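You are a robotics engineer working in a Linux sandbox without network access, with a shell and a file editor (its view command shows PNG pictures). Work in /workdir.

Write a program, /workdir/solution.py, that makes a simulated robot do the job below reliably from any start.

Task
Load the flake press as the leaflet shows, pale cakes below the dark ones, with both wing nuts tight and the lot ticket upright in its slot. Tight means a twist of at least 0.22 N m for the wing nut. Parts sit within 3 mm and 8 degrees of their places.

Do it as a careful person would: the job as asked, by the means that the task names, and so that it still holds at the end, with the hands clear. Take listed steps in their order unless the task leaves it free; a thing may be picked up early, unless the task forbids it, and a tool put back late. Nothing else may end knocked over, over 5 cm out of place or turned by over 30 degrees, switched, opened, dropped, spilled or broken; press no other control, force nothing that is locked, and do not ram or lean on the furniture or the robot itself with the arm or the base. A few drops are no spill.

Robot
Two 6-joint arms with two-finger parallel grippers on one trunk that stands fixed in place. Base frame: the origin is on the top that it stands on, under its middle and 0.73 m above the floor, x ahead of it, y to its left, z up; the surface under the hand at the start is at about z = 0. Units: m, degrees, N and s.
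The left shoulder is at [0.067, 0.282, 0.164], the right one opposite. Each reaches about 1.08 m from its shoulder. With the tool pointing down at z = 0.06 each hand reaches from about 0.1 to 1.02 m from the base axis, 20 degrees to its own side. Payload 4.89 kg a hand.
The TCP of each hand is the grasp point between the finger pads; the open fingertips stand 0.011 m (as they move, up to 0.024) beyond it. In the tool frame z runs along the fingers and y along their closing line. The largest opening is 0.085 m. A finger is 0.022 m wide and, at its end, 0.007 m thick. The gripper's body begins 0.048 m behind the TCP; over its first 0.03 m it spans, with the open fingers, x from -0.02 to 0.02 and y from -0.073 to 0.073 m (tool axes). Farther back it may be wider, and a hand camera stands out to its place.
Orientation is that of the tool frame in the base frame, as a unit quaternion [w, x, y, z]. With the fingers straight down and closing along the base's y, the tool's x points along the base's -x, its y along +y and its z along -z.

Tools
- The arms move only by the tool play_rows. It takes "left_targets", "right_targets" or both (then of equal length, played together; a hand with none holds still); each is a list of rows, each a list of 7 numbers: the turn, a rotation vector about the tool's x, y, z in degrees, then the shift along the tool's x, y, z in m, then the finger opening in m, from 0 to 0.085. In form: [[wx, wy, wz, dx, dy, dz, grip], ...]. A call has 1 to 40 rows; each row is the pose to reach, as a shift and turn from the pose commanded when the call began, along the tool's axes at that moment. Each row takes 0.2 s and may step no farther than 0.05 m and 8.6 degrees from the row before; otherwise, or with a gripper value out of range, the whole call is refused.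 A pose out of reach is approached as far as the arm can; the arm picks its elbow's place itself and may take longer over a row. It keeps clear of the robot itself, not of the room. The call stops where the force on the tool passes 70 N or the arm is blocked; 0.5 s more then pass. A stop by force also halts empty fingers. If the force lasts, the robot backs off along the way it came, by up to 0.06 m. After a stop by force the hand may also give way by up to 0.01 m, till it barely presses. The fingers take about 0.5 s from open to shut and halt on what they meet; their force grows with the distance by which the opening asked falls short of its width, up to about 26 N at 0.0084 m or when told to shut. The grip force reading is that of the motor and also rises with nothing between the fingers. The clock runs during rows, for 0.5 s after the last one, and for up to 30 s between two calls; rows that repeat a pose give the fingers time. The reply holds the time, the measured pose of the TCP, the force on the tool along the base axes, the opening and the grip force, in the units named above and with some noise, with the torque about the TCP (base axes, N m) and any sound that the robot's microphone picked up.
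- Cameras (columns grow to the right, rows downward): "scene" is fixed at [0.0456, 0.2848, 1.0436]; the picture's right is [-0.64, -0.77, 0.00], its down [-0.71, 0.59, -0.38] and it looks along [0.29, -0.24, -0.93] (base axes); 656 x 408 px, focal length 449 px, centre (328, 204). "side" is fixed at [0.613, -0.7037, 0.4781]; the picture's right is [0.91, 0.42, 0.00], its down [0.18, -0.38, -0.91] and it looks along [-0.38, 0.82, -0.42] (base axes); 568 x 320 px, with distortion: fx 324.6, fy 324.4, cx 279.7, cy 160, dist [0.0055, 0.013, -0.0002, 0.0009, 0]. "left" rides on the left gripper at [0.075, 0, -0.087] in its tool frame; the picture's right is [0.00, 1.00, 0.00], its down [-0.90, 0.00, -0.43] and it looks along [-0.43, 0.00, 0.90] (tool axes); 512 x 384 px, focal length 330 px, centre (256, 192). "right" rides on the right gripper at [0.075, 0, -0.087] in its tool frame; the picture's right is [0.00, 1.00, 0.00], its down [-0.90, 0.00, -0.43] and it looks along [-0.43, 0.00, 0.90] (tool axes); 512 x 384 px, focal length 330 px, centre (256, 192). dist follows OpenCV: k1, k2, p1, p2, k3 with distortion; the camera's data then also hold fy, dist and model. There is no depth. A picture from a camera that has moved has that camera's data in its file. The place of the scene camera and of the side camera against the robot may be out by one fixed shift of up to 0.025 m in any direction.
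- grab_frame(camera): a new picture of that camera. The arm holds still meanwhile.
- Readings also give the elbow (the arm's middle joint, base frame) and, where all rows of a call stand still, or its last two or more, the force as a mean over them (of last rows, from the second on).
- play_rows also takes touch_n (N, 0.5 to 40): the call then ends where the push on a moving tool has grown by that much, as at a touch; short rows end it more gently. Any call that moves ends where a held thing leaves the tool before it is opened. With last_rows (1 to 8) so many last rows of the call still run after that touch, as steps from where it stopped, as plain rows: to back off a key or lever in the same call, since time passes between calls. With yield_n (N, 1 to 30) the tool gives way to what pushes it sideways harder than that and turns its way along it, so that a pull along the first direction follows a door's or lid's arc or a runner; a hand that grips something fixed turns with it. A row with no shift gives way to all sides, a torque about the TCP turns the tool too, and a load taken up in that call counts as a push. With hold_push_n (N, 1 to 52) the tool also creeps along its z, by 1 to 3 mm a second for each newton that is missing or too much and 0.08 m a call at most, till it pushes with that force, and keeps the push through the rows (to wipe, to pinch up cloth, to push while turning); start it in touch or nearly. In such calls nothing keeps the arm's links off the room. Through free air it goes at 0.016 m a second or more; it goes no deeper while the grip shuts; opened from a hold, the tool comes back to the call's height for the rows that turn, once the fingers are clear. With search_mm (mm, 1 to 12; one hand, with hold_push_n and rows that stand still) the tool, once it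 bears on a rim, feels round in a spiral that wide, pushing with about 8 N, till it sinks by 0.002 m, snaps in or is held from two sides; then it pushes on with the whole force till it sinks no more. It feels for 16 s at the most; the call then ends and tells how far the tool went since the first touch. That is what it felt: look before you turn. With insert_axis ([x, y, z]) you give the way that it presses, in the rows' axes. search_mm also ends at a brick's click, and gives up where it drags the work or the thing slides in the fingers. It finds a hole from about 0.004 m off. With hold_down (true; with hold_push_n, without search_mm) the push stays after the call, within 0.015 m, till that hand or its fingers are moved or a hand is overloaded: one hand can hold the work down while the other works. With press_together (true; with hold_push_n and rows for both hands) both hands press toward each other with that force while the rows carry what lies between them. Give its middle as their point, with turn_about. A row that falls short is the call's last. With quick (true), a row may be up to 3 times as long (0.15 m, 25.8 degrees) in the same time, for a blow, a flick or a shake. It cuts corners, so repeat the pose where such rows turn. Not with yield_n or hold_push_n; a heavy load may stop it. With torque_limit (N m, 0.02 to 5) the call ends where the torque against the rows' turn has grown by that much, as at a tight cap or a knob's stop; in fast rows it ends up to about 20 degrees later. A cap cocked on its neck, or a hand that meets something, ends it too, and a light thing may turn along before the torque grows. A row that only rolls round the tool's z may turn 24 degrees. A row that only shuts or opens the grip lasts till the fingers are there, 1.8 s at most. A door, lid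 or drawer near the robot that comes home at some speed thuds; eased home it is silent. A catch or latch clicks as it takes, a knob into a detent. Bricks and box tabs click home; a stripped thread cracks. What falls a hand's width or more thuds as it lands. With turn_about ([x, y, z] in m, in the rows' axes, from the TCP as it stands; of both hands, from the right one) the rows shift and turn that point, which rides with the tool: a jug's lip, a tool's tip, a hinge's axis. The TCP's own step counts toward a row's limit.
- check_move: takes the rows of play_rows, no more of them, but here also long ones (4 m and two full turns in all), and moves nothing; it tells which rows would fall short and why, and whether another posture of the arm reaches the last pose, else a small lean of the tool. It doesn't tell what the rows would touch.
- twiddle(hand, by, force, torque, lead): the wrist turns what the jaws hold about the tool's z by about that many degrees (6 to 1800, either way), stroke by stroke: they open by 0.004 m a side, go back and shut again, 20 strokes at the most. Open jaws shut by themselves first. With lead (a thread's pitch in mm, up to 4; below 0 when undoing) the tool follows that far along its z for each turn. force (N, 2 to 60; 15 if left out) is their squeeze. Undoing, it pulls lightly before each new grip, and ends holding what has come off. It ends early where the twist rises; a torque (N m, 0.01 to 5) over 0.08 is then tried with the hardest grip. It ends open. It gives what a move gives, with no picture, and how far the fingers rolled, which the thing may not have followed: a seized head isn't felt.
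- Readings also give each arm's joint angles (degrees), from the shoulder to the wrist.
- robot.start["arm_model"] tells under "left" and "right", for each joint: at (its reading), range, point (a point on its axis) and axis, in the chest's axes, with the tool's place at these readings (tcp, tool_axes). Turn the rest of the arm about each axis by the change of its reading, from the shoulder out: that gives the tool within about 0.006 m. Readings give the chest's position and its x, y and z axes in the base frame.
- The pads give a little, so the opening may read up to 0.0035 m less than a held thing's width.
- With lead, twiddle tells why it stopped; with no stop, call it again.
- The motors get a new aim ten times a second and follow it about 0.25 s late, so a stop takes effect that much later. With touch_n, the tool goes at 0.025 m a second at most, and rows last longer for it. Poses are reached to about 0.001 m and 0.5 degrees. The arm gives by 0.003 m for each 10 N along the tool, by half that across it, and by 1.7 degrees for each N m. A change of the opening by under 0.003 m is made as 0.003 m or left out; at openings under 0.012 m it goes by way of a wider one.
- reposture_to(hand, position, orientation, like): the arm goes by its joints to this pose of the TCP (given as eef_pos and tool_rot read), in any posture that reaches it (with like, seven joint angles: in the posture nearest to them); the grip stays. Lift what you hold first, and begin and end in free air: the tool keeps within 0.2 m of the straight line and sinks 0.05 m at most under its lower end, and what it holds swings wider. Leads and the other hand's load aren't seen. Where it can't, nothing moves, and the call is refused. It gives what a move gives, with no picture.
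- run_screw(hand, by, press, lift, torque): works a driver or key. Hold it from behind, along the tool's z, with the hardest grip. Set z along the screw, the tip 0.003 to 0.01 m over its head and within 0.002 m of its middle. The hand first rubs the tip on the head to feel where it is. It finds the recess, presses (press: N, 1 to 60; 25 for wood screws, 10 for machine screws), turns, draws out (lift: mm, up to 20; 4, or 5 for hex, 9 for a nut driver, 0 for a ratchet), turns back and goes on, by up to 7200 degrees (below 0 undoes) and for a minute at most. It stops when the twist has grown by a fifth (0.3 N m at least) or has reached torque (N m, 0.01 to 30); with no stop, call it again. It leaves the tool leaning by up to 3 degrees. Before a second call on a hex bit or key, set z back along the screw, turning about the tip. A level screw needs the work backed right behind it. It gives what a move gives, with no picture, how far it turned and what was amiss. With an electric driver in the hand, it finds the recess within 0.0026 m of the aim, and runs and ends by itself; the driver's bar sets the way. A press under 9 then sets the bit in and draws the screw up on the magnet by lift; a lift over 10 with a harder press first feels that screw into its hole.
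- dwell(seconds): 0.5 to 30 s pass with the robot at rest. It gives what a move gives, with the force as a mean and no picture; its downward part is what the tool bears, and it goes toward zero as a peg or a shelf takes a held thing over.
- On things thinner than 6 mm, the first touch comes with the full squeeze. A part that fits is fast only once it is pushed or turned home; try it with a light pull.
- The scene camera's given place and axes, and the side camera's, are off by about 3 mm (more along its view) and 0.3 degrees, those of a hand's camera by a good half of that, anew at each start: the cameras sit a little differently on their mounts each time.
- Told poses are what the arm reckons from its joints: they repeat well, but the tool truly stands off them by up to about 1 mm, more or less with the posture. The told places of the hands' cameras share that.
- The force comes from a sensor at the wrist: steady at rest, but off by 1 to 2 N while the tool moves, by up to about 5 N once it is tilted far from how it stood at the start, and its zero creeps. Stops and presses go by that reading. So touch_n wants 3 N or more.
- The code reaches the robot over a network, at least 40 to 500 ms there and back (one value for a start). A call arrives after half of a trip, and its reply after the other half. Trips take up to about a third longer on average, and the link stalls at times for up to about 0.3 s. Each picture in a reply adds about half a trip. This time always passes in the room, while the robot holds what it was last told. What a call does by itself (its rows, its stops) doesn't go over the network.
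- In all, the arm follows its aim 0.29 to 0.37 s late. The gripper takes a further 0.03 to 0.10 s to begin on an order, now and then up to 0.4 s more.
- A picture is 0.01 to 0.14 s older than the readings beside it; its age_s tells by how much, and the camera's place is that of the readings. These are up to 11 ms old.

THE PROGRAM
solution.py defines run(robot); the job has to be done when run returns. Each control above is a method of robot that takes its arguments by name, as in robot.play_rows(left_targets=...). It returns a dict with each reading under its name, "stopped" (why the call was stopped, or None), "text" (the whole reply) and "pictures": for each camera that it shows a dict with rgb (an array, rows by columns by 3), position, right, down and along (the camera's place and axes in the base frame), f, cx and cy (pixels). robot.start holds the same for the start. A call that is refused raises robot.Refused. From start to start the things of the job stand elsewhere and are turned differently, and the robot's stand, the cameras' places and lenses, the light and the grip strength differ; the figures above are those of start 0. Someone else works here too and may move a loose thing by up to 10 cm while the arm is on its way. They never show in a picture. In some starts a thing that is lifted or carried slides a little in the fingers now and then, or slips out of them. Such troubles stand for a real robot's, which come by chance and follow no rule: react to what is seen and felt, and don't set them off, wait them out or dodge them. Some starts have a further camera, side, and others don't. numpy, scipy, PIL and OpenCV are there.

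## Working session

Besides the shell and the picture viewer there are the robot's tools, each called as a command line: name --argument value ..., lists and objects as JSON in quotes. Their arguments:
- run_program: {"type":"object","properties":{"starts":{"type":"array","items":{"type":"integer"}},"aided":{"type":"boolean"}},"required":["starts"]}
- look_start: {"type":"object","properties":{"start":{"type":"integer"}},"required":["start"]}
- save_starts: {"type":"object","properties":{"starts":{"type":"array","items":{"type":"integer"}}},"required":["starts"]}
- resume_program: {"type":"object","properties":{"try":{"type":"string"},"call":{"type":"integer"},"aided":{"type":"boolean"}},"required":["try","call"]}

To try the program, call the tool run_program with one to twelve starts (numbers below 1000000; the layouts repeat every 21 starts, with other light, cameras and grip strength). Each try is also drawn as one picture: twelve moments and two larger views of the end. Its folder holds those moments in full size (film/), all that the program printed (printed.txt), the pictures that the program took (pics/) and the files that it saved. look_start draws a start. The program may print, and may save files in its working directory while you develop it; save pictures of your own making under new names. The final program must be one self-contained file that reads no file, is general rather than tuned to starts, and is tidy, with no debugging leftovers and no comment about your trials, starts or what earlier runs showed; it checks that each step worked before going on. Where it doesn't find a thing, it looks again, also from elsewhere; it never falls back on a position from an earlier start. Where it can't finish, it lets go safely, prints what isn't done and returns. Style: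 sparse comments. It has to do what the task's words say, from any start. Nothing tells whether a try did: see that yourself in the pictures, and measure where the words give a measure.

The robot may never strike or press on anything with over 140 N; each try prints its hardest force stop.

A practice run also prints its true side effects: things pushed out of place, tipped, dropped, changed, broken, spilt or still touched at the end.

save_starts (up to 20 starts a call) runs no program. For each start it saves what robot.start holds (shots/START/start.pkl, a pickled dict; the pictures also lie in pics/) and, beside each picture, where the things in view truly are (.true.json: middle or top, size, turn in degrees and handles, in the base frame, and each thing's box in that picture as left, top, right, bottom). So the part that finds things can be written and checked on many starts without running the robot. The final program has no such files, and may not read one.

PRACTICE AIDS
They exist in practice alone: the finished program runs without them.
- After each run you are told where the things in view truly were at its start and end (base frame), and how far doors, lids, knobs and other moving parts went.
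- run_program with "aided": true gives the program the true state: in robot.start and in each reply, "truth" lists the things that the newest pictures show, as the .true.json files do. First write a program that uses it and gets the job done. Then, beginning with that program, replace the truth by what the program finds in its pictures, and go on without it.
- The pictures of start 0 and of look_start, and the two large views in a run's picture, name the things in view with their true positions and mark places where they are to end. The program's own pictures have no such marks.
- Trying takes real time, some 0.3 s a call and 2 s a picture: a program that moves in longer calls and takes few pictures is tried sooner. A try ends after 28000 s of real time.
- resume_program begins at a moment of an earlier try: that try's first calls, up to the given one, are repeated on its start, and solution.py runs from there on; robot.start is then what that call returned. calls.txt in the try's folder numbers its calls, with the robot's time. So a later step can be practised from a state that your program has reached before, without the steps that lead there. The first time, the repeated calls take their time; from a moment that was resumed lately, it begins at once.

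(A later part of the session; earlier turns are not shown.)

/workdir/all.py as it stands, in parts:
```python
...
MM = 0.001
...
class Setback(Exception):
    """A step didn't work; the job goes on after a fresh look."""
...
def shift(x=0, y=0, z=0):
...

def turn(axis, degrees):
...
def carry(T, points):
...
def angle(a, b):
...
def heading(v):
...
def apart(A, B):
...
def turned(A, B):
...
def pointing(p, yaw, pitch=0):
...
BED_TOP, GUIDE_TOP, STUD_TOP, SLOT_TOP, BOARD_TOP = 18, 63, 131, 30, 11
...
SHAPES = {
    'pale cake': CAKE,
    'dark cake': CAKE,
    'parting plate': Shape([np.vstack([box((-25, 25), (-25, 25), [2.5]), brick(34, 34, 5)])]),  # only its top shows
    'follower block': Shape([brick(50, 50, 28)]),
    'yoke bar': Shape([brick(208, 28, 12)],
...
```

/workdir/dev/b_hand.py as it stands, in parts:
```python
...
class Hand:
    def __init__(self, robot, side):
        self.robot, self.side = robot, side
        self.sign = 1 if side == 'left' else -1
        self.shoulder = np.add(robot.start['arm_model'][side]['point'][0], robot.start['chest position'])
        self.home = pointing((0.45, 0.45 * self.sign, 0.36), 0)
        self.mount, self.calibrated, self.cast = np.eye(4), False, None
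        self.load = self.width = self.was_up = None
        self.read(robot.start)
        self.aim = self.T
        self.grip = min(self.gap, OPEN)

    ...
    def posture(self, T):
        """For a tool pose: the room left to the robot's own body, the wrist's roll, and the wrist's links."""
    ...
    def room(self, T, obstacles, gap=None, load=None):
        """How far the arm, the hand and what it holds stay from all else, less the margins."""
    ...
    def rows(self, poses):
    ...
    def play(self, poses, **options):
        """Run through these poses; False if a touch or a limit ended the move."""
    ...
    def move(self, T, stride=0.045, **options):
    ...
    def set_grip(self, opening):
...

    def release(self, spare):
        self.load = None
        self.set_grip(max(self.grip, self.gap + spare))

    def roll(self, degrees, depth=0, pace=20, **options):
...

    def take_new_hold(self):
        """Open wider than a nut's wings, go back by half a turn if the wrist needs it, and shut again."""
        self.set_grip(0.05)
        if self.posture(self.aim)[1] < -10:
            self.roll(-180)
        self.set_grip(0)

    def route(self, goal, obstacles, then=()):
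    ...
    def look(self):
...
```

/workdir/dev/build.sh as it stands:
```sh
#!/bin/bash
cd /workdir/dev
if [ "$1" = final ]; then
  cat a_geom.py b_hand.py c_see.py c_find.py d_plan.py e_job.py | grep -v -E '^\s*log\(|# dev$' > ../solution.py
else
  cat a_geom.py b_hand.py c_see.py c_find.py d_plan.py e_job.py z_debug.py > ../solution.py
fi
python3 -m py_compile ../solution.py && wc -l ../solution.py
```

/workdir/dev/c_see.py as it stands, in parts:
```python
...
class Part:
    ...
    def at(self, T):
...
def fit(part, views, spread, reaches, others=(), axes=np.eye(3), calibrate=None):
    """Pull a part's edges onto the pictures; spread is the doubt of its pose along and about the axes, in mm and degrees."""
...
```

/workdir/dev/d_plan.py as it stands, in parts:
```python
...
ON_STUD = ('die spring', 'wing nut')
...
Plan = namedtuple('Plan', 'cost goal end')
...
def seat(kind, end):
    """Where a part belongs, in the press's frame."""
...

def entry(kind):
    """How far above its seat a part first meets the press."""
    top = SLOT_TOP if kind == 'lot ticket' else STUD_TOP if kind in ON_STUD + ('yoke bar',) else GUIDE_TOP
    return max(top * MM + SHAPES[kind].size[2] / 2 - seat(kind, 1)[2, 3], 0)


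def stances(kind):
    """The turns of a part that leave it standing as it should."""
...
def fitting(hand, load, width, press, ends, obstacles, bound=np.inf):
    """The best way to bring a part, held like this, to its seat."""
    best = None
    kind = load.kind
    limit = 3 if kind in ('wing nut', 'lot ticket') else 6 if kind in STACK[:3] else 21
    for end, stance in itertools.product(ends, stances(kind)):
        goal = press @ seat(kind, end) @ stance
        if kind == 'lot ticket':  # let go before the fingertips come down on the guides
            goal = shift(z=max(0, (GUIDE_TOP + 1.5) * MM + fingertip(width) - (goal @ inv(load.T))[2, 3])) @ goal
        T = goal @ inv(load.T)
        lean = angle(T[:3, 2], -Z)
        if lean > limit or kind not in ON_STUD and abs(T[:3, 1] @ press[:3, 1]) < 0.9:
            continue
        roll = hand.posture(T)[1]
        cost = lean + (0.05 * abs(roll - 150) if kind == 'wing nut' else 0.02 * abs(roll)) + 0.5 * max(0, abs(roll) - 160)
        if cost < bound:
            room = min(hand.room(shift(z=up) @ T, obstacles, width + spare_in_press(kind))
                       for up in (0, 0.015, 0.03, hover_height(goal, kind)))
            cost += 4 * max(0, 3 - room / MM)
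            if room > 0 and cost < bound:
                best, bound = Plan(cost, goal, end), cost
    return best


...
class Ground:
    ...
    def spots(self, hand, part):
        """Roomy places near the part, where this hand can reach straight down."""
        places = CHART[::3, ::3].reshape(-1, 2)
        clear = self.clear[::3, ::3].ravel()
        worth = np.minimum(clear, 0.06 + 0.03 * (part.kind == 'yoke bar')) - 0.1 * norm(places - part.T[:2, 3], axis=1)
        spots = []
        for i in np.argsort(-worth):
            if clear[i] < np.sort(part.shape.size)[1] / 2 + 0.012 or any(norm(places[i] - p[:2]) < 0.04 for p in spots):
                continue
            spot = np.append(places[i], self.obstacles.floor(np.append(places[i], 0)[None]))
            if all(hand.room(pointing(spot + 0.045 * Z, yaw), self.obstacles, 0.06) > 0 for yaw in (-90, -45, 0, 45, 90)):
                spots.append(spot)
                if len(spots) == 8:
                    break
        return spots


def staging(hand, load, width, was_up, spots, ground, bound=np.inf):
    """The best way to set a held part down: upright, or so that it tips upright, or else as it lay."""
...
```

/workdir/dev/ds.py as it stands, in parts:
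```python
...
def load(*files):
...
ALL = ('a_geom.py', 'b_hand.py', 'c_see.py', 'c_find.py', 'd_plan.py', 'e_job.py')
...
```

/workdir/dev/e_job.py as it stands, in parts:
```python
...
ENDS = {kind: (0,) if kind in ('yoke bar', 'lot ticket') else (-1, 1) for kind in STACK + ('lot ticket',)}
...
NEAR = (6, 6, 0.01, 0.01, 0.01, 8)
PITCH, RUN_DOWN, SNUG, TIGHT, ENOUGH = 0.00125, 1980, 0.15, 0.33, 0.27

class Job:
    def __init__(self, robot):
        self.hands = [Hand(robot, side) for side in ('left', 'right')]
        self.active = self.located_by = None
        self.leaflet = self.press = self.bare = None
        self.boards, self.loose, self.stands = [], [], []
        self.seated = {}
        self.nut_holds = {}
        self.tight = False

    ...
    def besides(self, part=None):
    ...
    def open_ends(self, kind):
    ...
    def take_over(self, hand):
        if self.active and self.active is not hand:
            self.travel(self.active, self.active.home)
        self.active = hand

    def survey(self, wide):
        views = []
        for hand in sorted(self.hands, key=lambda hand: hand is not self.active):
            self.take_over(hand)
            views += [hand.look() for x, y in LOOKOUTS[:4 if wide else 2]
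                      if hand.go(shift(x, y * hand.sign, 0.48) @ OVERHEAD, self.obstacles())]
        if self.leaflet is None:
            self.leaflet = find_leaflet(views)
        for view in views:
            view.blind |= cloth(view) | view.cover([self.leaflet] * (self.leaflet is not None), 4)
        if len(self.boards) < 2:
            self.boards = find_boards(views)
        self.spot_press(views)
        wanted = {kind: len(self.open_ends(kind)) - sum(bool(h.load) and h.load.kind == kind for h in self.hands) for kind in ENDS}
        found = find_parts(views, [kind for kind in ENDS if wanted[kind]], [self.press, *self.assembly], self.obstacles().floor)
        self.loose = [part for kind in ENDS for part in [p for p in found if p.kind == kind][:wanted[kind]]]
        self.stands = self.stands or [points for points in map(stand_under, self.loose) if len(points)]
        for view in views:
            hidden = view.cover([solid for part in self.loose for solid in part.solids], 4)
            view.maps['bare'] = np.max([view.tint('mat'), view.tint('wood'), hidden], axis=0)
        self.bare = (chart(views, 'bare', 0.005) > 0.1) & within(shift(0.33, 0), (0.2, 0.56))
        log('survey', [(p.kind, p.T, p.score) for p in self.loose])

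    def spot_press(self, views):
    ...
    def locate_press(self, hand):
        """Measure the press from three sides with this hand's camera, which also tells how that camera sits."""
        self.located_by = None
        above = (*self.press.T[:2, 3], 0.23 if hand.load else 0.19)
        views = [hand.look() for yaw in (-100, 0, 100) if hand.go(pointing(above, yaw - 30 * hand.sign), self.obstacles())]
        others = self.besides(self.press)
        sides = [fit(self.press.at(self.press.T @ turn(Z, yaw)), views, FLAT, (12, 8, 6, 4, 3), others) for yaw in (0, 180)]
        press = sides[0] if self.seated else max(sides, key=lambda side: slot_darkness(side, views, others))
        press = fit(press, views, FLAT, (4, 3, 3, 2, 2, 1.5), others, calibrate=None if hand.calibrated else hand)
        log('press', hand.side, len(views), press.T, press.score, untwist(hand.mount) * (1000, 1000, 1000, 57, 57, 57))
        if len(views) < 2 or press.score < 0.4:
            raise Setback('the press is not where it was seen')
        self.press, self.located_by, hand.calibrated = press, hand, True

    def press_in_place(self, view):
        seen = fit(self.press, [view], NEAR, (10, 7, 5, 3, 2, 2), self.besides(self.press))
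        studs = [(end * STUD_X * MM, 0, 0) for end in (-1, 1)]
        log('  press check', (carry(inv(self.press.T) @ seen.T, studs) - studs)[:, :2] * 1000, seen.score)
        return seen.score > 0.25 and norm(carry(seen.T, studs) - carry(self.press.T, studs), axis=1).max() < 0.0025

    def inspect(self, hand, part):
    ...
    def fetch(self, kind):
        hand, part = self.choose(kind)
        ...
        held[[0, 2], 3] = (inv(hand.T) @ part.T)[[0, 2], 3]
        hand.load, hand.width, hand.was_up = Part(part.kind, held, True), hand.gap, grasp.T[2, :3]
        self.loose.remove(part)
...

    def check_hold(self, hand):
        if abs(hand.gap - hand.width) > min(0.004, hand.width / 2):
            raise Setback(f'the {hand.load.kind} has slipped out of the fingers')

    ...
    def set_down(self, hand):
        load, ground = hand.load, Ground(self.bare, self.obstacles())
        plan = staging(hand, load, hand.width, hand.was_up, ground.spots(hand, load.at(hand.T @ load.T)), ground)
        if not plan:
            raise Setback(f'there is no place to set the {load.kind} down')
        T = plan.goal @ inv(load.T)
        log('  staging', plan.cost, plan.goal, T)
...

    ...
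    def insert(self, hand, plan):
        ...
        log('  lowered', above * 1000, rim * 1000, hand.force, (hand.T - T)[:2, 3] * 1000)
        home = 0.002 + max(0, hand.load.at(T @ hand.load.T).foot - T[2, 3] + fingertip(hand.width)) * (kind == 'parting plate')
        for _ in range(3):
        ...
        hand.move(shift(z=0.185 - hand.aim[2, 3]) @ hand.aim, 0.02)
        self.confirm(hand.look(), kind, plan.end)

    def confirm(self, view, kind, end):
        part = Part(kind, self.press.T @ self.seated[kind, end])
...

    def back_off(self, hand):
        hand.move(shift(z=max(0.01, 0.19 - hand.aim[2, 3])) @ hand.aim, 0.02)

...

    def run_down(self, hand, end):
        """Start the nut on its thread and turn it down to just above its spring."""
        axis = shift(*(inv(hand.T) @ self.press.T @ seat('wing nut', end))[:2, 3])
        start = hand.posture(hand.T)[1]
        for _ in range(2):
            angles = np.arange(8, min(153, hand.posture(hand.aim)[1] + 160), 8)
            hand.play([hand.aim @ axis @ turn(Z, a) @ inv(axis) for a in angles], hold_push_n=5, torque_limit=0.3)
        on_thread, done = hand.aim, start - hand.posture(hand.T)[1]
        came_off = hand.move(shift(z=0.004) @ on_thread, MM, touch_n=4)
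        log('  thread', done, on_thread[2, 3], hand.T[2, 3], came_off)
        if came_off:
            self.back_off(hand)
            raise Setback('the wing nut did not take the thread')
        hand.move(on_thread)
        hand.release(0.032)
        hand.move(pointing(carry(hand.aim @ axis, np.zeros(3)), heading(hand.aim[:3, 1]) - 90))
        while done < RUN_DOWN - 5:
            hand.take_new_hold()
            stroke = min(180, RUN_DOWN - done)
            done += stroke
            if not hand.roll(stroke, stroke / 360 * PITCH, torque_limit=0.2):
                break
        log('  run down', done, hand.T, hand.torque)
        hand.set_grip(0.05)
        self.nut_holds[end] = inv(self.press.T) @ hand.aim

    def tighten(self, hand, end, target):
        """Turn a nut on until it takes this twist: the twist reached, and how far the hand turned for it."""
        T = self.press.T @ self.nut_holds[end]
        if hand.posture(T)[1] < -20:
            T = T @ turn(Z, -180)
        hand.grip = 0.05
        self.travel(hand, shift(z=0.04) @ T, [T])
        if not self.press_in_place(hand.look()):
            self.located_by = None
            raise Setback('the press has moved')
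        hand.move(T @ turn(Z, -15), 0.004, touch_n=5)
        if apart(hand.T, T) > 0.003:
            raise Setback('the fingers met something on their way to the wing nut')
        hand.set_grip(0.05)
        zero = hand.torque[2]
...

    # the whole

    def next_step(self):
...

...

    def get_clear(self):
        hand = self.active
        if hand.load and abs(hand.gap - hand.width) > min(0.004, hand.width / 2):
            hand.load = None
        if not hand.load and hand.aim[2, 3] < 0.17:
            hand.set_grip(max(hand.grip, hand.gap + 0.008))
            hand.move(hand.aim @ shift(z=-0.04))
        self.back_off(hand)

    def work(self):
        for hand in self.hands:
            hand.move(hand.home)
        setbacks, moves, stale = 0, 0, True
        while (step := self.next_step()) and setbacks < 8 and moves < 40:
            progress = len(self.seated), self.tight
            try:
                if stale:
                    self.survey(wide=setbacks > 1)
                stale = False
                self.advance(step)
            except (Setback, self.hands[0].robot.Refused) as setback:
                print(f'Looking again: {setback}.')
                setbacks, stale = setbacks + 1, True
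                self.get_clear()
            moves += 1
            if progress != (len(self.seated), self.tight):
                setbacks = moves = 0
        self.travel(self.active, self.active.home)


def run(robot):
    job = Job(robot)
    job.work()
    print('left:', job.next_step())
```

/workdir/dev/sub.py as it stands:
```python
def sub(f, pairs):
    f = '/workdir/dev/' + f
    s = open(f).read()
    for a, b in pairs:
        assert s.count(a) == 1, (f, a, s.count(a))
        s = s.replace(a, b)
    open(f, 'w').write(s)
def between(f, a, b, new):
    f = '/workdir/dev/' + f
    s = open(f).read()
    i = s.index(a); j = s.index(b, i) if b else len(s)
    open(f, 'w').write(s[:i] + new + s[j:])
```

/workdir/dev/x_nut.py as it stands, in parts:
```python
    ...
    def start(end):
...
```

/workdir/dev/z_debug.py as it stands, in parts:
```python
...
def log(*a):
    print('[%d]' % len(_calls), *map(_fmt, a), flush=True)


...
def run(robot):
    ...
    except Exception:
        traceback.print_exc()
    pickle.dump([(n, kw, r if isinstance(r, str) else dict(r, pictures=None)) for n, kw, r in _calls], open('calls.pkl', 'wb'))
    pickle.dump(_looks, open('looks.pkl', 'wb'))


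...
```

```bash
cd /workdir/dev; cat > /tmp/sweep.py <<'E'
import sys; sys.path.insert(0,'/workdir/dev')
from ds import *
import json
g=load(*ALL); globals().update(g)
for s in range(21):
    st=pickle.load(open(f'/workdir/shots/{s}/start.pkl','rb'))
    rob=types.SimpleNamespace(start=st)
    t=json.load(open(f'/workdir/shots/{s}/pics/000_scene.true.json'))
    t=t if isinstance(t,list) else t.get('things',t)
    p=[x for x in t if x['name']=='press bed']
    if not p: print(s,'no press'); continue
    p=p[0]
    P=shift(*p['centre'][:2])@turn(Z,p['yaw'])
    out=[]
    for side in ('left','right'):
        h=Hand(rob,side)
        for e in (-1,1):
            q=carry(P,(e*.0892,0,0.15))
            ok=sorted(round(h.posture(pointing(q,y))[1]) for y in range(0,360,5) if h.posture(pointing(q,y))[0]>0)
            runs=np.split(ok,np.flatnonzero(np.diff(ok)>7)+1) if ok else []
            out.append('%s(%.2f,%.2f) '%(side[0],q[0],q[1])+','.join('%d..%d'%(r[0],r[-1]) for r in runs))
    print(s,p['yaw'],' | '.join(out))
E
python3 /tmp/sweep.py
```

```text
0 -25.0 l(0.20,0.13) -170..170 | l(0.36,0.05) -170..170 | r(0.20,0.13) -172..173 | r(0.36,0.05) -169..171
1 -14.0 l(0.23,-0.01) -169..171 | l(0.40,-0.05) -169..171 | r(0.23,-0.01) -170..170 | r(0.40,-0.05) -172..173
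2 32.0 l(0.26,-0.07) -172..168 | l(0.41,0.03) -171..169 | r(0.26,-0.07) -171..169 | r(0.41,0.03) -168..172
3 157.0 l(0.36,-0.05) -171..169 | l(0.19,0.02) -172..168 | r(0.36,-0.05) -170..170 | r(0.19,0.02) -171..169
4 176.0 l(0.45,0.10) -171..169 | l(0.27,0.12) -171..169 | r(0.45,0.10) -172..168 | r(0.27,0.12) -170..170
5 -26.0 l(0.18,0.04) -172..173 | l(0.34,-0.04) -171..169 | r(0.18,0.04) -169..171 | r(0.34,-0.04) -172..168
6 -90.0 l(0.34,0.03) -171..169 | l(0.34,-0.15) -168..172 | r(0.34,0.03) -168..172 | r(0.34,-0.15) -169..171
7 20.0 l(0.24,0.04) -170..170 | l(0.41,0.10) -169..171 | r(0.24,0.04) -173..172 | r(0.41,0.10) -169..171
8 173.0 l(0.37,0.08) -170..170 | l(0.20,0.11) -171..169 | r(0.37,0.08) -170..170 | r(0.20,0.11) -171..169
9 -159.0 l(0.39,0.09) -172..168 | l(0.22,0.03) -170..170 | r(0.39,0.09) -170..170 | r(0.22,0.03) -169..171
10 19.0 l(0.20,-0.06) -172..173 | l(0.37,0.00) -172..168 | r(0.20,-0.06) -168..172 | r(0.37,0.00) -169..171
11 -160.0 l(0.36,0.02) -173..172 | l(0.19,-0.04) -172..173 | r(0.36,0.02) -172..168 | r(0.19,-0.04) -172..173
12 -1.0 l(0.19,0.12) -172..173 | l(0.37,0.11) -168..172 | r(0.19,0.12) -172..173 | r(0.37,0.11) -172..173
13 -19.0 l(0.24,0.02) -172..173 | l(0.41,-0.04) -171..169 | r(0.24,0.02) -171..169 | r(0.41,-0.04) -172..173
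14 -90.0 l(0.32,0.07) -170..170 | l(0.32,-0.10) -169..171 | r(0.32,0.07) -169..171 | r(0.32,-0.10) -172..168
15 22.0 l(0.24,0.02) -171..169 | l(0.40,0.08) -172..168 | r(0.24,0.02) -171..169 | r(0.40,0.08) -173..172
16 30.0 l(0.27,0.05) -168..172 | l(0.43,0.14) -170..170 | r(0.27,0.05) -171..169 | r(0.43,0.14) -170..170
17 168.0 l(0.38,-0.03) -169..171 | l(0.21,0.00) -172..173 | r(0.38,-0.03) -170..170 | r(0.21,0.00) -169..171
18 3.0 l(0.23,0.08) -173..172 | l(0.41,0.09) -173..172 | r(0.23,0.08) -172..168 | r(0.41,0.09) -168..172
19 -90.0 l(0.32,0.07) -170..170 | l(0.32,-0.10) -169..171 | r(0.32,0.07) -169..171 | r(0.32,-0.10) -172..168
20 17.0 l(0.27,-0.07) -173..172 | l(0.44,-0.02) -169..171 | r(0.27,-0.07) -170..170 | r(0.44,-0.02) -173..172
```

```bash
cd /workdir; cut -c1-400 runs/015_start20/printed.txt | head -40; cat dev/x_t.py dev/x_common.py
```

```text
left (0.182, 0.037, 0.145)
ooooooooooooooooooooooooooooooo.....
oooooooooooooooooo....ooooooooo.oooo
left (0.173, 0.0, 0.145)
oooooooooooooooooooooooooooooo......
....................................
left (0.188, -0.037, 0.145)
oooooooooooooooooooooooooooooo......
....................................
left (0.2, 0.0, 0.145)
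ooooooooooooooooooooooooooooooo.....
oooooooooooooooooooooooooooooo..oooo
right (0.182, 0.037, 0.145)
.......ooooooooooooooooooooooooooooo
....................................
right (0.173, 0.0, 0.145)
.......ooooooooooooooooooooooooooooo
....................................
right (0.188, -0.037, 0.145)
......oooooooooooooooooooooooooooooo
ooooo.oooooooooo...ooooooooooooooooo
right (0.2, 0.0, 0.145)
......oooooooooooooooooooooooooooooo
ooooo..ooooooooooooooooooooooooooooo
def run(robot):
    L, R = Hand(robot, 'left'), Hand(robot, 'right')
    for h in (L, R):
        h.grip = 0.05
        for p in [(0.182, 0.037, 0.145), (0.173, 0.0, 0.145), (0.188, -0.037, 0.145), (0.2, 0.0, 0.145)]:
            h.move(pointing((0.3, p[1], 0.25), 0))
            s = m = ''
            for yaw in range(-180, 180, 10):
                T = pointing(p, yaw)
                path = h.leg(h.aim, pose((0.3, p[1], 0.25), T[:3, :3]), 0.2, 40) + [T]
                t = robot.check_move(**h.rows(path))['text']
                s += 'o' if 'every row' in t else '.'; m += 'o' if h.posture(T)[0] > 0 else '.'
                if yaw == 0 and s[-1] == '.': print(t[:300])
            print(h.side, p); print(s); print(m)
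        h.move(h.home)
import pickle
NAMES = {'pale leaf cake': 'pale cake', 'dark leaf cake': 'dark cake'}
class Part:
    def __init__(self, kind, T):
        self.kind, self.T, self.shape = kind, T, SHAPES[kind]
    @property
    def upright(self): return self.T[2,2] > 0.85
class Obstacles:
    def __init__(self, groups, boards=()):
        groups = [(np.zeros((0, 3)), 0)] + groups
        self.points = np.vstack([p for p, _ in groups])
        self.margins = np.concatenate([np.full(len(p), m) for p, m in groups])
        self.boards = boards
    def floor(self, points):
        z = np.zeros(len(points))
        for T, half in self.boards:
            z[(np.abs(carry(inv(T), points)[:, :2]) < half + 0.003).all(1)] = BOARD_TOP * MM
        return z
class View:
    def __init__(s, pic, hand):
        s.d = dict(pic=pic, side=hand.side, T=hand.T, gap=hand.gap)
def say(h, w): print(w, 'p', (h.T[:3,3]*1000).round(1), 'gap', round(h.gap*1000,1), 'F', h.force, 'M', h.torque, 'gf', h.reply[h.side+'_grip_force'], h.reply['stopped'], [l for l in h.reply['text'].split('\n') if 'sound' in l or 'heard' in l], flush=True)
```

```bash
cd /workdir/dev; cp ../solution.py /tmp/solution_keep.py; cat > x_t.py <<'E'
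class View: pass
def run(robot):
    import re
    L, R = Hand(robot, 'left'), Hand(robot, 'right')
    for h in (L, R): h.move(h.home)
    said = set()
    for h in (R, L):
        h.grip = 0.05
        h.move(pointing((0.35, 0.1 * h.sign, 0.27), 0))
        for p in [(0.25, -0.06), (0.2, -0.06), (0.18, -0.04), (0.16, 0), (0.18, 0.04), (0.2, 0.12), (0.16, 0.12)]:
            T = pointing((*p, 0.22), 0)
            T = T @ turn(Z, h.posture(T)[1])
            h.move(T)
            low = shift(z=0.146 - 0.22) @ h.aim
            out = []
            for s in (1, -1):
                t = robot.check_move(**h.rows([low] + [low @ turn(Z, s * a) for a in range(5, 181, 5)]))['text']
                m = re.search(r'[Rr]ows? (\d+)', t) if 'every row' not in t else None
                out.append(-s * (int(m.group(1)) - 1) * 5 if m else None)
                if m and len(said) < 3: said.add(t); print(t[:500])
            print(h.side, p, round(h.posture(h.T)[1]), h.reply[h.side + '_joint angles'], out)
        h.move(pointing((0.35, 0.1 * h.sign, 0.27), 0))
        h.move(h.home)
E
cat a_geom.py b_hand.py x_t.py > ../solution.py
```

```text
(no output)
```

run_program --starts '[3]' --aided true

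```text
start 3: the program ran to its end; ended at 55 s after 50 calls; force stops 0; side effects: none; picture: runs/019_start3/film.png
truly, at the start (base frame, m): press bed middle [0.275, -0.016, 0.065], turned 157.0 degrees; pale leaf cake middle [0.205, 0.318, 0.019], turned -15.0 degrees; dark leaf cake middle [0.315, 0.3, 0.019], turned -95.0 degrees; parting plate middle [0.312, -0.185, 0.023], turned -90.0 degrees; follower block middle [0.397, 0.3, 0.025], turned -90.0 degrees; die spring middle [0.326, 0.152, 0.024], turned 75.0 degrees; pale leaf cake middle [0.202, 0.164, 0.019], turned 135.0 degrees; dark leaf cake middle [0.315, 0.215, 0.019], turned -85.0 degrees; parting plate middle [0.312, -0.27, 0.023], turned -90.0 degrees; follower block middle [0.397, 0.215, 0.025], turned -90.0 degrees; die spring middle [0.217, 0.231, 0.024], turned 151.0 degrees; yoke bar middle [0.4, -0.25, 0.017], turned -90.0 degrees; lot ticket middle [0.315, -0.335, 0.036], turned 180.0 degrees; wing nut middle [0.233, -0.19, 0.022], turned 90.0 degrees; wing nut middle [0.237, -0.322, 0.022], turned -39.0 degrees; flake press leaflet middle [0.594, 0.049, 0.133], turned -85.0 degrees
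truly, at the end (base frame, m): press bed middle [0.275, -0.016, 0.065], turned 157.0 degrees; pale leaf cake middle [0.205, 0.318, 0.019], turned -15.0 degrees; dark leaf cake middle [0.315, 0.3, 0.019], turned -95.0 degrees; parting plate middle [0.312, -0.185, 0.023], turned -90.0 degrees; follower block middle [0.397, 0.3, 0.025], turned -90.0 degrees; die spring middle [0.326, 0.152, 0.024], turned 75.0 degrees; pale leaf cake middle [0.202, 0.164, 0.019], turned 135.0 degrees; dark leaf cake middle [0.315, 0.215, 0.019], turned -85.0 degrees; parting plate middle [0.312, -0.27, 0.023], turned -90.0 degrees; follower block middle [0.397, 0.215, 0.025], turned -90.0 degrees; die spring middle [0.217, 0.231, 0.024], turned 151.0 degrees; yoke bar middle [0.4, -0.25, 0.017], turned -90.0 degrees; lot ticket middle [0.315, -0.335, 0.036], turned 180.0 degrees; wing nut middle [0.233, -0.19, 0.022], turned 90.0 degrees; wing nut middle [0.237, -0.322, 0.022], turned -39.0 degrees; filter flannel middle [0.425, -0.503, 0.02], its own corners [[0.413, -0.508, 0.001], [0.348, -0.59, 0.01], [0.378, -0.591, 0.041], [0.548, -0.441, 0.001]], 26% lying open
uld fall short: row 37 (row 37: joint 6 at its end (1 is at the shoulder); short by 0.001 m and 4.0 degrees; another posture of the arm reaches the last pose)
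right (0.18, -0.04) 0 [53.0, -13.5, 0.0, 120.6, 107.2, 90.2, 0.4] [-180, 180]
right hand would fall short: row 37 (row 37: joint 6 at its end (1 is at the shoulder); short by 0.001 m and 4.0 degrees; another posture of the arm reaches the last pose)
right hand would fall short: row 37 (row 37: joint 6 at its end (1 is at the shoulder); short by 0.001 m and 4.0 degrees; another posture of the arm reaches the last pose)
right (0.16, 0) 0 [58.4, -8.4, 0.0, 116.6, 108.2, 89.8, -0.4] [-180, 180]
right hand would fall short: row 37 (row 37: joint 6 at its end (1 is at the shoulder); short by 0.001 m and 4.0 degrees; another posture of the arm reaches the last pose)
right hand would fall short: row 37 (row 37: joint 6 at its end (1 is at the shoulder); short by 0.001 m and 4.0 degrees; another posture of the arm reaches the last pose)
right (0.18, 0.04) 0 [58.9, -2.0, 0.0, 110.8, 108.8, 89.8, 0.1] [-180, 180]
right hand would fall short: row 37 (row 37: joint 6 at its end (1 is at the shoulder); short by 0.001 m and 4.0 degrees; no clear posture reaches the last pose from here; it does with the tool turned by [7.0, 13.0, 0.0] degrees about the base axes)
right hand would fall short: row 37 (row 37: joint 6 at its end (1 is at the shoulder); short by 0.001 m and 4.0 degrees; no clear posture reaches the last pose from here; it does with the tool turned by [7.0, 13.0, 0.0] degrees about the base axes)
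right (0.2, 0.12) 0 [61.5, 9.4, 0.0, 98.6, 107.9, 89.9, 0.3] [-180, 180]
right hand would fall short: row 37 (row 37: joint 6 at its end (1 is at the shoulder); short by 0.001 m and 4.0 degrees; no clear posture reaches the last pose from here; it does with the tool turned by [6.0, 14.0, 0.0] degrees about the base axes)
right (0.16, 0.12) 0 [65.4, 8.2, 0.0, 100.0, 108.2, 90.0, 0.0] [-180, 180]
left (0.25, -0.06) 0 [53.3, 3.8, 0.0, 104.9, 108.6, 89.9, 0.0] [-180, 180]
left (0.2, -0.06) 0 [58.3, 1.5, 0.0, 107.4, 108.9, 90.1, 0.0] [-180, 180]
left (0.18, -0.04) 0 [59.0, -2.0, 0.0, 110.9, 108.9, 90.0, 0.3] [-180, 180]
left (0.16, 0) 0 [58.5, -8.4, 0.0, 116.7, 108.3, 90.0, -0.2] [-180, 180]
left (0.18, 0.04) 0 [52.9, -13.6, 0.0, 120.6, 107.2, 89.9, 0.1] [-180, 180]
left (0.2, 0.12) 0 [41.0, -25.0, 0.0, 127.8, 102.7, 89.8, -0.3] [-180, 180]
left (0.16, 0.12) 0 [46.4, -27.7, 0.0, 129.2, 101.5, 90.0, -0.1] [-180, 180]
```

```bash
cd /workdir; cut -c1-200 runs/018_start3/printed.txt | grep -v "TRUE\|press check" | sed -n '/wing nut None/,$p' | head -40
```

```text
[458] == wing nut None
[469] press right 3 <[275.1, -15.9, 0.0] yaw 157.5 tilt 0.0> 0.7205 [0.5, 1.4, -1.2, 0.0, 0.1, 0.0]
[478]   inspect 3 <[237.7, -321.9, 21.5] yaw -38.7 tilt 0.0> 0.751
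[478]   grasp 28.89 <[242.8, -325.9, 39.2] yaw -38.7 tilt 160.0> 0.018
[481]   pre-grasp [-0.9, 0.1, 0.0] 0.1892 0.716
[483]   gripped 0.018 41.7 [0.7, -0.2, 0.1]
[484] == wing nut wing nut
[484]   staging 4.9 <[308.0, -435.0, 10.5] yaw -90.0 tilt 0.0> <[308.0, -442.1, 28.3] yaw -90.0 tilt 160.0>
[487]   hold [0.1, -0.8, 0.0] [0.1, -0.5, -1.8] 0.5602 3.415
[489]   down [0.1, -0.2, 0.3]
[491] == wing nut None
[500]   inspect 3 <[309.2, -434.2, 10.5] yaw -89.9 tilt 0.0> 0.8083
[500]   grasp 17.1 <[309.2, -437.8, 27.6] yaw 90.1 tilt 168.0> 0.018
[503]   pre-grasp [-0.9, -0.7, 0.0] 0.2747 0.8315
[505]   gripped 0.018 41.5 [0.2, 0.2, 0.1]
[506] == wing nut wing nut
[506]   staging 2.4 <[308.0, -435.0, 10.5] yaw -0.0 tilt 0.0> <[311.5, -435.0, 27.7] yaw 180.0 tilt 168.0>
[509]   hold [0.0, 8.0, -0.1] [-4.0, 0.6, 2.2] 0.7189 10.48
[509] == wing nut wing nut
[509]   staging 0.794 <[308.0, -435.0, 12.1] yaw 0.1 tilt 0.0> <[308.8, -435.6, 26.3] yaw 180.0 tilt 176.0>
[512]   hold [0.0, -2.0, -0.0] [-2.9, -0.3, 5.3] 0.7281 3.25
[514]   down [-0.3, 0.0, 2.8]
[516] == wing nut None
[525]   inspect 3 <[309.7, -435.4, 10.5] yaw -0.1 tilt 0.0> 0.8115
[525]   grasp 7.823 <[311.1, -435.4, 26.8] yaw 179.9 tilt 175.0> 0.018
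[528]   pre-grasp [-0.1, -0.2, 0.0] 0.4519 0.7871
[530]   gripped 0.018 41.7 [-0.1, -0.2, -0.1]
[531] == wing nut wing nut
[531]   staging 1 <[308.0, -435.0, 10.5] yaw -0.0 tilt 0.0> <[309.3, -435.0, 26.7] yaw -180.0 tilt 175.0>
[534]   hold [0.0, 1.9, -0.2] [-0.5, 0.5, 0.5] 0.7615 1.882
[536]   down [-0.1, 0.0, -0.0]
[538] == wing nut None
[547]   inspect 3 <[307.9, -434.8, 10.5] yaw 0.6 tilt 0.0> 0.8149
[547]   grasp 7.83 <[309.3, -434.8, 26.8] yaw -179.4 tilt 175.0> 0.018
[550]   pre-grasp [-0.2, -0.1, 0.0] 0.1098 0.7974
[552]   gripped 0.018 41.5 [-0.3, -0.4, 0.6]
[553] == wing nut wing nut
[553]   staging 1 <[308.0, -435.0, 10.5] yaw -0.0 tilt 0.0> <[309.1, -435.0, 27.4] yaw -180.0 tilt 175.0>
[556]   hold [0.1, 1.2, -0.0] [-0.5, 0.4, 0.8] 0.7528 1.418
[558]   down [-0.6, 0.1, -0.0]
```

```bash
cd /workdir/dev; python3 - <<'E'
from sub import *
sub('d_plan.py', [
("""            if all(hand.room(pointing(spot + 0.045 * Z, yaw), self.obstacles, 0.06) > 0 for yaw in (-90, -45, 0, 45, 90)):
""", """            if part.upright and not part.held and norm(places[i] - part.T[:2, 3]) < 0.03:
                continue
            if all(hand.room(pointing(spot + 0.026 * Z, yaw), self.obstacles, 0.06) > 0.003 for yaw in (-90, -45, 0, 45, 90)):
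"""),
("""def entry(kind):
    \"\"\"How far above its seat a part first meets the press.\"\"\"
    top = SLOT_TOP if kind == 'lot ticket' else STUD_TOP if kind in ON_STUD + ('yoke bar',) else GUIDE_TOP
    return max(top * MM + SHAPES[kind].size[2] / 2 - seat(kind, 1)[2, 3], 0)


""", ""),
("limit = 3 if kind in ('wing nut', 'lot ticket') else", "limit = 3 if kind == 'wing nut' else"),
])
sub('b_hand.py', [
("self.load = self.width = self.was_up = None", "self.load = self.width = self.taken_at = None"),
("""    def take_new_hold(self):
        \"\"\"Open wider than a nut's wings, go back by half a turn if the wrist needs it, and shut again.\"\"\"
        self.set_grip(0.05)
        if self.posture(self.aim)[1] < -10:
            self.roll(-180)
        self.set_grip(0)
""", """    @property
    def roll_left(self):
        return self.posture(self.aim)[1] + 168

    def take_new_hold(self, back):
        \"\"\"Open wider than a nut's wings, roll back if the wrist has room for it, and shut again.\"\"\"
        self.set_grip(0.05)
        if self.roll_left + back < 336:
            self.roll(-back)
        self.set_grip(0)
"""),
("""    def release(self, spare):""", """    @property
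    def lost_load(self):
        return self.load is not None and abs(self.gap - self.width) > min(0.004, self.width / 2)

    def release(self, spare):"""),
])
between('e_job.py', "    def run_down(self", "    # the whole", '''    def run_down(self, hand, end):
        """Start the nut on its thread and turn it down to just above its spring."""
        home = self.press.T @ seat('wing nut', end)
        axis = shift(*(inv(hand.T) @ home)[:2, 3])
        start = hand.roll_left
        for _ in range(2):
            angles = np.arange(8, max(9, min(153, hand.roll_left - 8)), 8)
            hand.play([hand.aim @ axis @ turn(Z, a) @ inv(axis) for a in angles], hold_push_n=5, torque_limit=0.3)
        self.check_hold(hand)
        on_thread, done = hand.aim, start - hand.roll_left
        came_off = hand.move(shift(z=0.004) @ on_thread, MM, touch_n=4)
        log('  thread', done, on_thread[2, 3], hand.T[2, 3], came_off)
        if came_off:
            self.back_off(hand)
            raise Setback('the wing nut did not take the thread')
        hand.move(on_thread)
        hand.release(0.032)
        height = (THREAD - done) / 360 * PITCH + 0.017
        hand.move(pointing(home[:3, 3] + height * Z, heading(hand.aim[:3, 1]) - 90))
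        while done < RUN_DOWN - 5:
            hand.take_new_hold(180)
            stroke = min(180, RUN_DOWN - done, hand.roll_left)
            done += stroke
            if not hand.roll(stroke, stroke / 360 * PITCH, torque_limit=0.2):
                break
        log('  run down', done, hand.T, hand.torque)
        hand.set_grip(0.05)
        self.nut_holds[end] = inv(self.press.T) @ hand.aim

    def tighten(self, hand, end, target, most):
        """Turn a nut on until it takes this twist: whether it did, and how far the hand turned for it."""
        T = self.press.T @ self.nut_holds[end] @ turn(Z, -15)
        if hand.posture(T)[1] < -20 or hand.posture(T)[0] < 0:
            T = T @ turn(Z, -180)
        hand.grip = 0.05
        self.travel(hand, shift(z=0.04) @ T, [T])
        if not self.press_in_place(hand.look()):
            self.located_by = None
            raise Setback('the press has moved')
        hand.move(T, 0.004, touch_n=5)
        if apart(hand.T, T) > 0.003:
            raise Setback('the fingers met something on their way to the wing nut')
        hand.set_grip(0.05)
        zero = hand.torque[2]
        hand.set_grip(0)
        if hand.gap < 0.014:
            raise Setback('the fingers missed the wing nut')
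        peak = travel = 0
        twists = []  # dev
        while peak < target and travel < most:
            if hand.roll_left < 12:
                hand.take_new_hold(190)
            step = 4 if travel < 32 or peak > SNUG else 10
            hand.roll(step, step / 360 * PITCH, pace=5)
            peak, travel = max(peak, hand.torque[2] - zero), travel + step
            twists.append(round(hand.torque[2] - zero, 2))  # dev
        log('  tighten', end, travel, twists, hand.gap)
        hand.set_grip(0.05)
        self.nut_holds[end] = inv(self.press.T) @ hand.aim
        hand.move(shift(z=0.04) @ hand.aim)
        return peak >= target, travel

    def tighten_both(self):
        """Snug one nut, then take turns until one is found still tight after the other was tightened."""
        hand = self.active
        if self.located_by is not hand:
            self.locate_press(hand)
        first, last = self.nut_holds
        self.tighten(hand, last, SNUG, 200)
        other_tight = False
        for end in (first, last) * 3:
            tight, travel = self.tighten(hand, end, TIGHT, 500)
            if tight and other_tight and travel <= 40:
                self.tight, self.located_by = True, None
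                return
            other_tight = tight
        raise Setback('a wing nut does not come tight')

''')
between('e_job.py', "    def get_clear(self)", None, '''    def get_clear(self):
        hand = self.active
        if hand.lost_load:
            hand.load = None
        if not hand.load and hand.aim[2, 3] < 0.17:
            hand.set_grip(max(hand.grip, hand.gap + 0.008))
            hand.move(hand.aim @ shift(z=-0.04))
        self.back_off(hand)

    def attempt(self, action, *arguments):
        try:
            action(*arguments)
        except self.troubles as trouble:
            print(f'Setback: {trouble}.')
            self.get_clear()
            return False
        return True

    def work(self):
        for hand in self.hands:
            hand.move(hand.home)
        setbacks, moves, surveyed, best = 0, 0, False, 0
        while (step := self.next_step()) and setbacks < 10 and moves < 40:
            if surveyed:
                surveyed = self.attempt(self.advance, step)
            else:
                surveyed = self.attempt(self.survey, setbacks > 1)
            setbacks, moves = setbacks + (not surveyed), moves + 1
            if len(self.seated) + self.tight > best:
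                setbacks, moves, best = 0, 0, len(self.seated) + self.tight

    def withdraw(self):
        for hand in self.hands:
            for _ in range(3):
                if hand.load:
                    self.attempt(self.set_down, hand)
        self.attempt(self.travel, self.active, self.active.home)

    def undone(self):
        missing = [f'{len(self.open_ends(kind))} x {kind} not in place' for kind in ENDS if self.open_ends(kind)]
        return missing + ['wing nuts not tight'] * (not self.tight)


def run(robot):
    job = Job(robot)
    job.work()
    job.withdraw()
    print('Not done: ' + ', '.join(job.undone()) if job.undone() else 'The press is loaded.')
''')
sub('e_job.py', [
("PITCH, RUN_DOWN, SNUG, TIGHT, ENOUGH = 0.00125, 1980, 0.15, 0.33, 0.27",
 "PITCH = 0.00125\nTHREAD, RUN_DOWN = 2230, 1980  # degrees from a stud's top to the nut's seat, and how many of them run free\nSNUG, TIGHT = 0.15, 0.36"),
("""        self.active = self.located_by = None
""", """        self.troubles = Setback, robot.Refused
        self.active, self.located_by, self.just_located = self.hands[0], None, False
"""),
("if self.active and self.active is not hand:", "if self.active is not hand:"),
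("self.press, self.located_by, hand.calibrated = press, hand, True", "self.press, self.located_by, self.just_located, hand.calibrated = press, hand, True, True"),
("""        return seen.score > 0.25 and norm(carry(seen.T, studs) - carry(self.press.T, studs), axis=1).max() < 0.0025
""", """        slack, self.just_located = 0.005 if self.just_located else 0.0025, False
        return seen.score > 0.25 and norm(carry(seen.T, studs) - carry(self.press.T, studs), axis=1).max() < slack
"""),
("hand.load, hand.width, hand.was_up = Part(part.kind, held, True), hand.gap, grasp.T[2, :3]", "hand.load, hand.width, hand.taken_at = Part(part.kind, held, True), hand.gap, part.T"),
("if abs(hand.gap - hand.width) > min(0.004, hand.width / 2):\n            raise", "if hand.lost_load:\n            raise"),
("""        plan = staging(hand, load, hand.width, hand.was_up, ground.spots(hand, load.at(hand.T @ load.T)), ground)
        if not plan:
            raise Setback(f'there is no place to set the {load.kind} down')
""", """        was_up = (hand.taken_at @ inv(load.T))[2, :3]
        plan = staging(hand, load, hand.width, was_up, ground.spots(hand, load.at(hand.T @ load.T)), ground)
        plan = plan or Plan(0, hand.taken_at, None)
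"""),
("home = 0.002 + max(", "home = 0.0025 + max("),
])
sub('z_debug.py', [
("""    print('[%d]' % len(_calls), *map(_fmt, a), flush=True)
""", """    _print('[%d]' % len(_calls), *map(_fmt, a), flush=True, file=_log)


_print, _log = print, open('log.txt', 'w')


def print(*a):
    log('!!', *a)
    _print('[%d]' % len(_calls), *a)
"""),
("        traceback.print_exc()\n", "        print(traceback.format_exc())\n"),
])
E
./build.sh
```

```text
1552 ../solution.py
```

```bash
cd /workdir/dev; python3 - <<'E'
from sub import *
sub('e_job.py', [
("""        self.spot_press(views)
        wanted =""", """        self.spot_press(views)
        self.check_seats(self.locate_press(self.active))
        wanted ="""),
("""hand, True, True

""", """hand, True, True
        return views

    def shows_seated(self, views, kind, end):
        part = Part(kind, self.press.T @ seat(kind, end))
        others = [other for other in self.besides() if apart(other.T, part.T) > MM]
        seen = fit(part, views, (3, 3, 1, 3, 3, 5) if len(views) == 1 else (4, 4, 4, 8, 8, 8), (8, 5, 3, 2, 2), others)
        log('  seated?', kind, end, (seen.T - part.T)[:3, 3] * 1000, turned(seen.T, part.T), seen.score)
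        return seen.score > 0.25 and apart(seen.T, part.T) < 0.003 and angle(seen.T[:3, 2], Z) < 5

    def check_seats(self, views):
        \"\"\"A part that left the fingers over the press may have fallen into place.\"\"\"
        kind = self.next_step()
        if kind in ENDS and kind != 'wing nut':
            for end in self.open_ends(kind):
                if self.shows_seated(views, kind, end):
                    self.seated[kind, end] = seat(kind, end)

"""),
("""        self.confirm(hand.look(), kind, plan.end)
""", """        if kind != 'wing nut' and not self.shows_seated([hand.look()], kind, plan.end):
            del self.seated[kind, plan.end]
            raise Setback(f'the {kind} does not show in its place')
"""),
])
between('e_job.py', "    def confirm(self", "    def back_off", "")
E
./build.sh
```

```text
1565 ../solution.py
```

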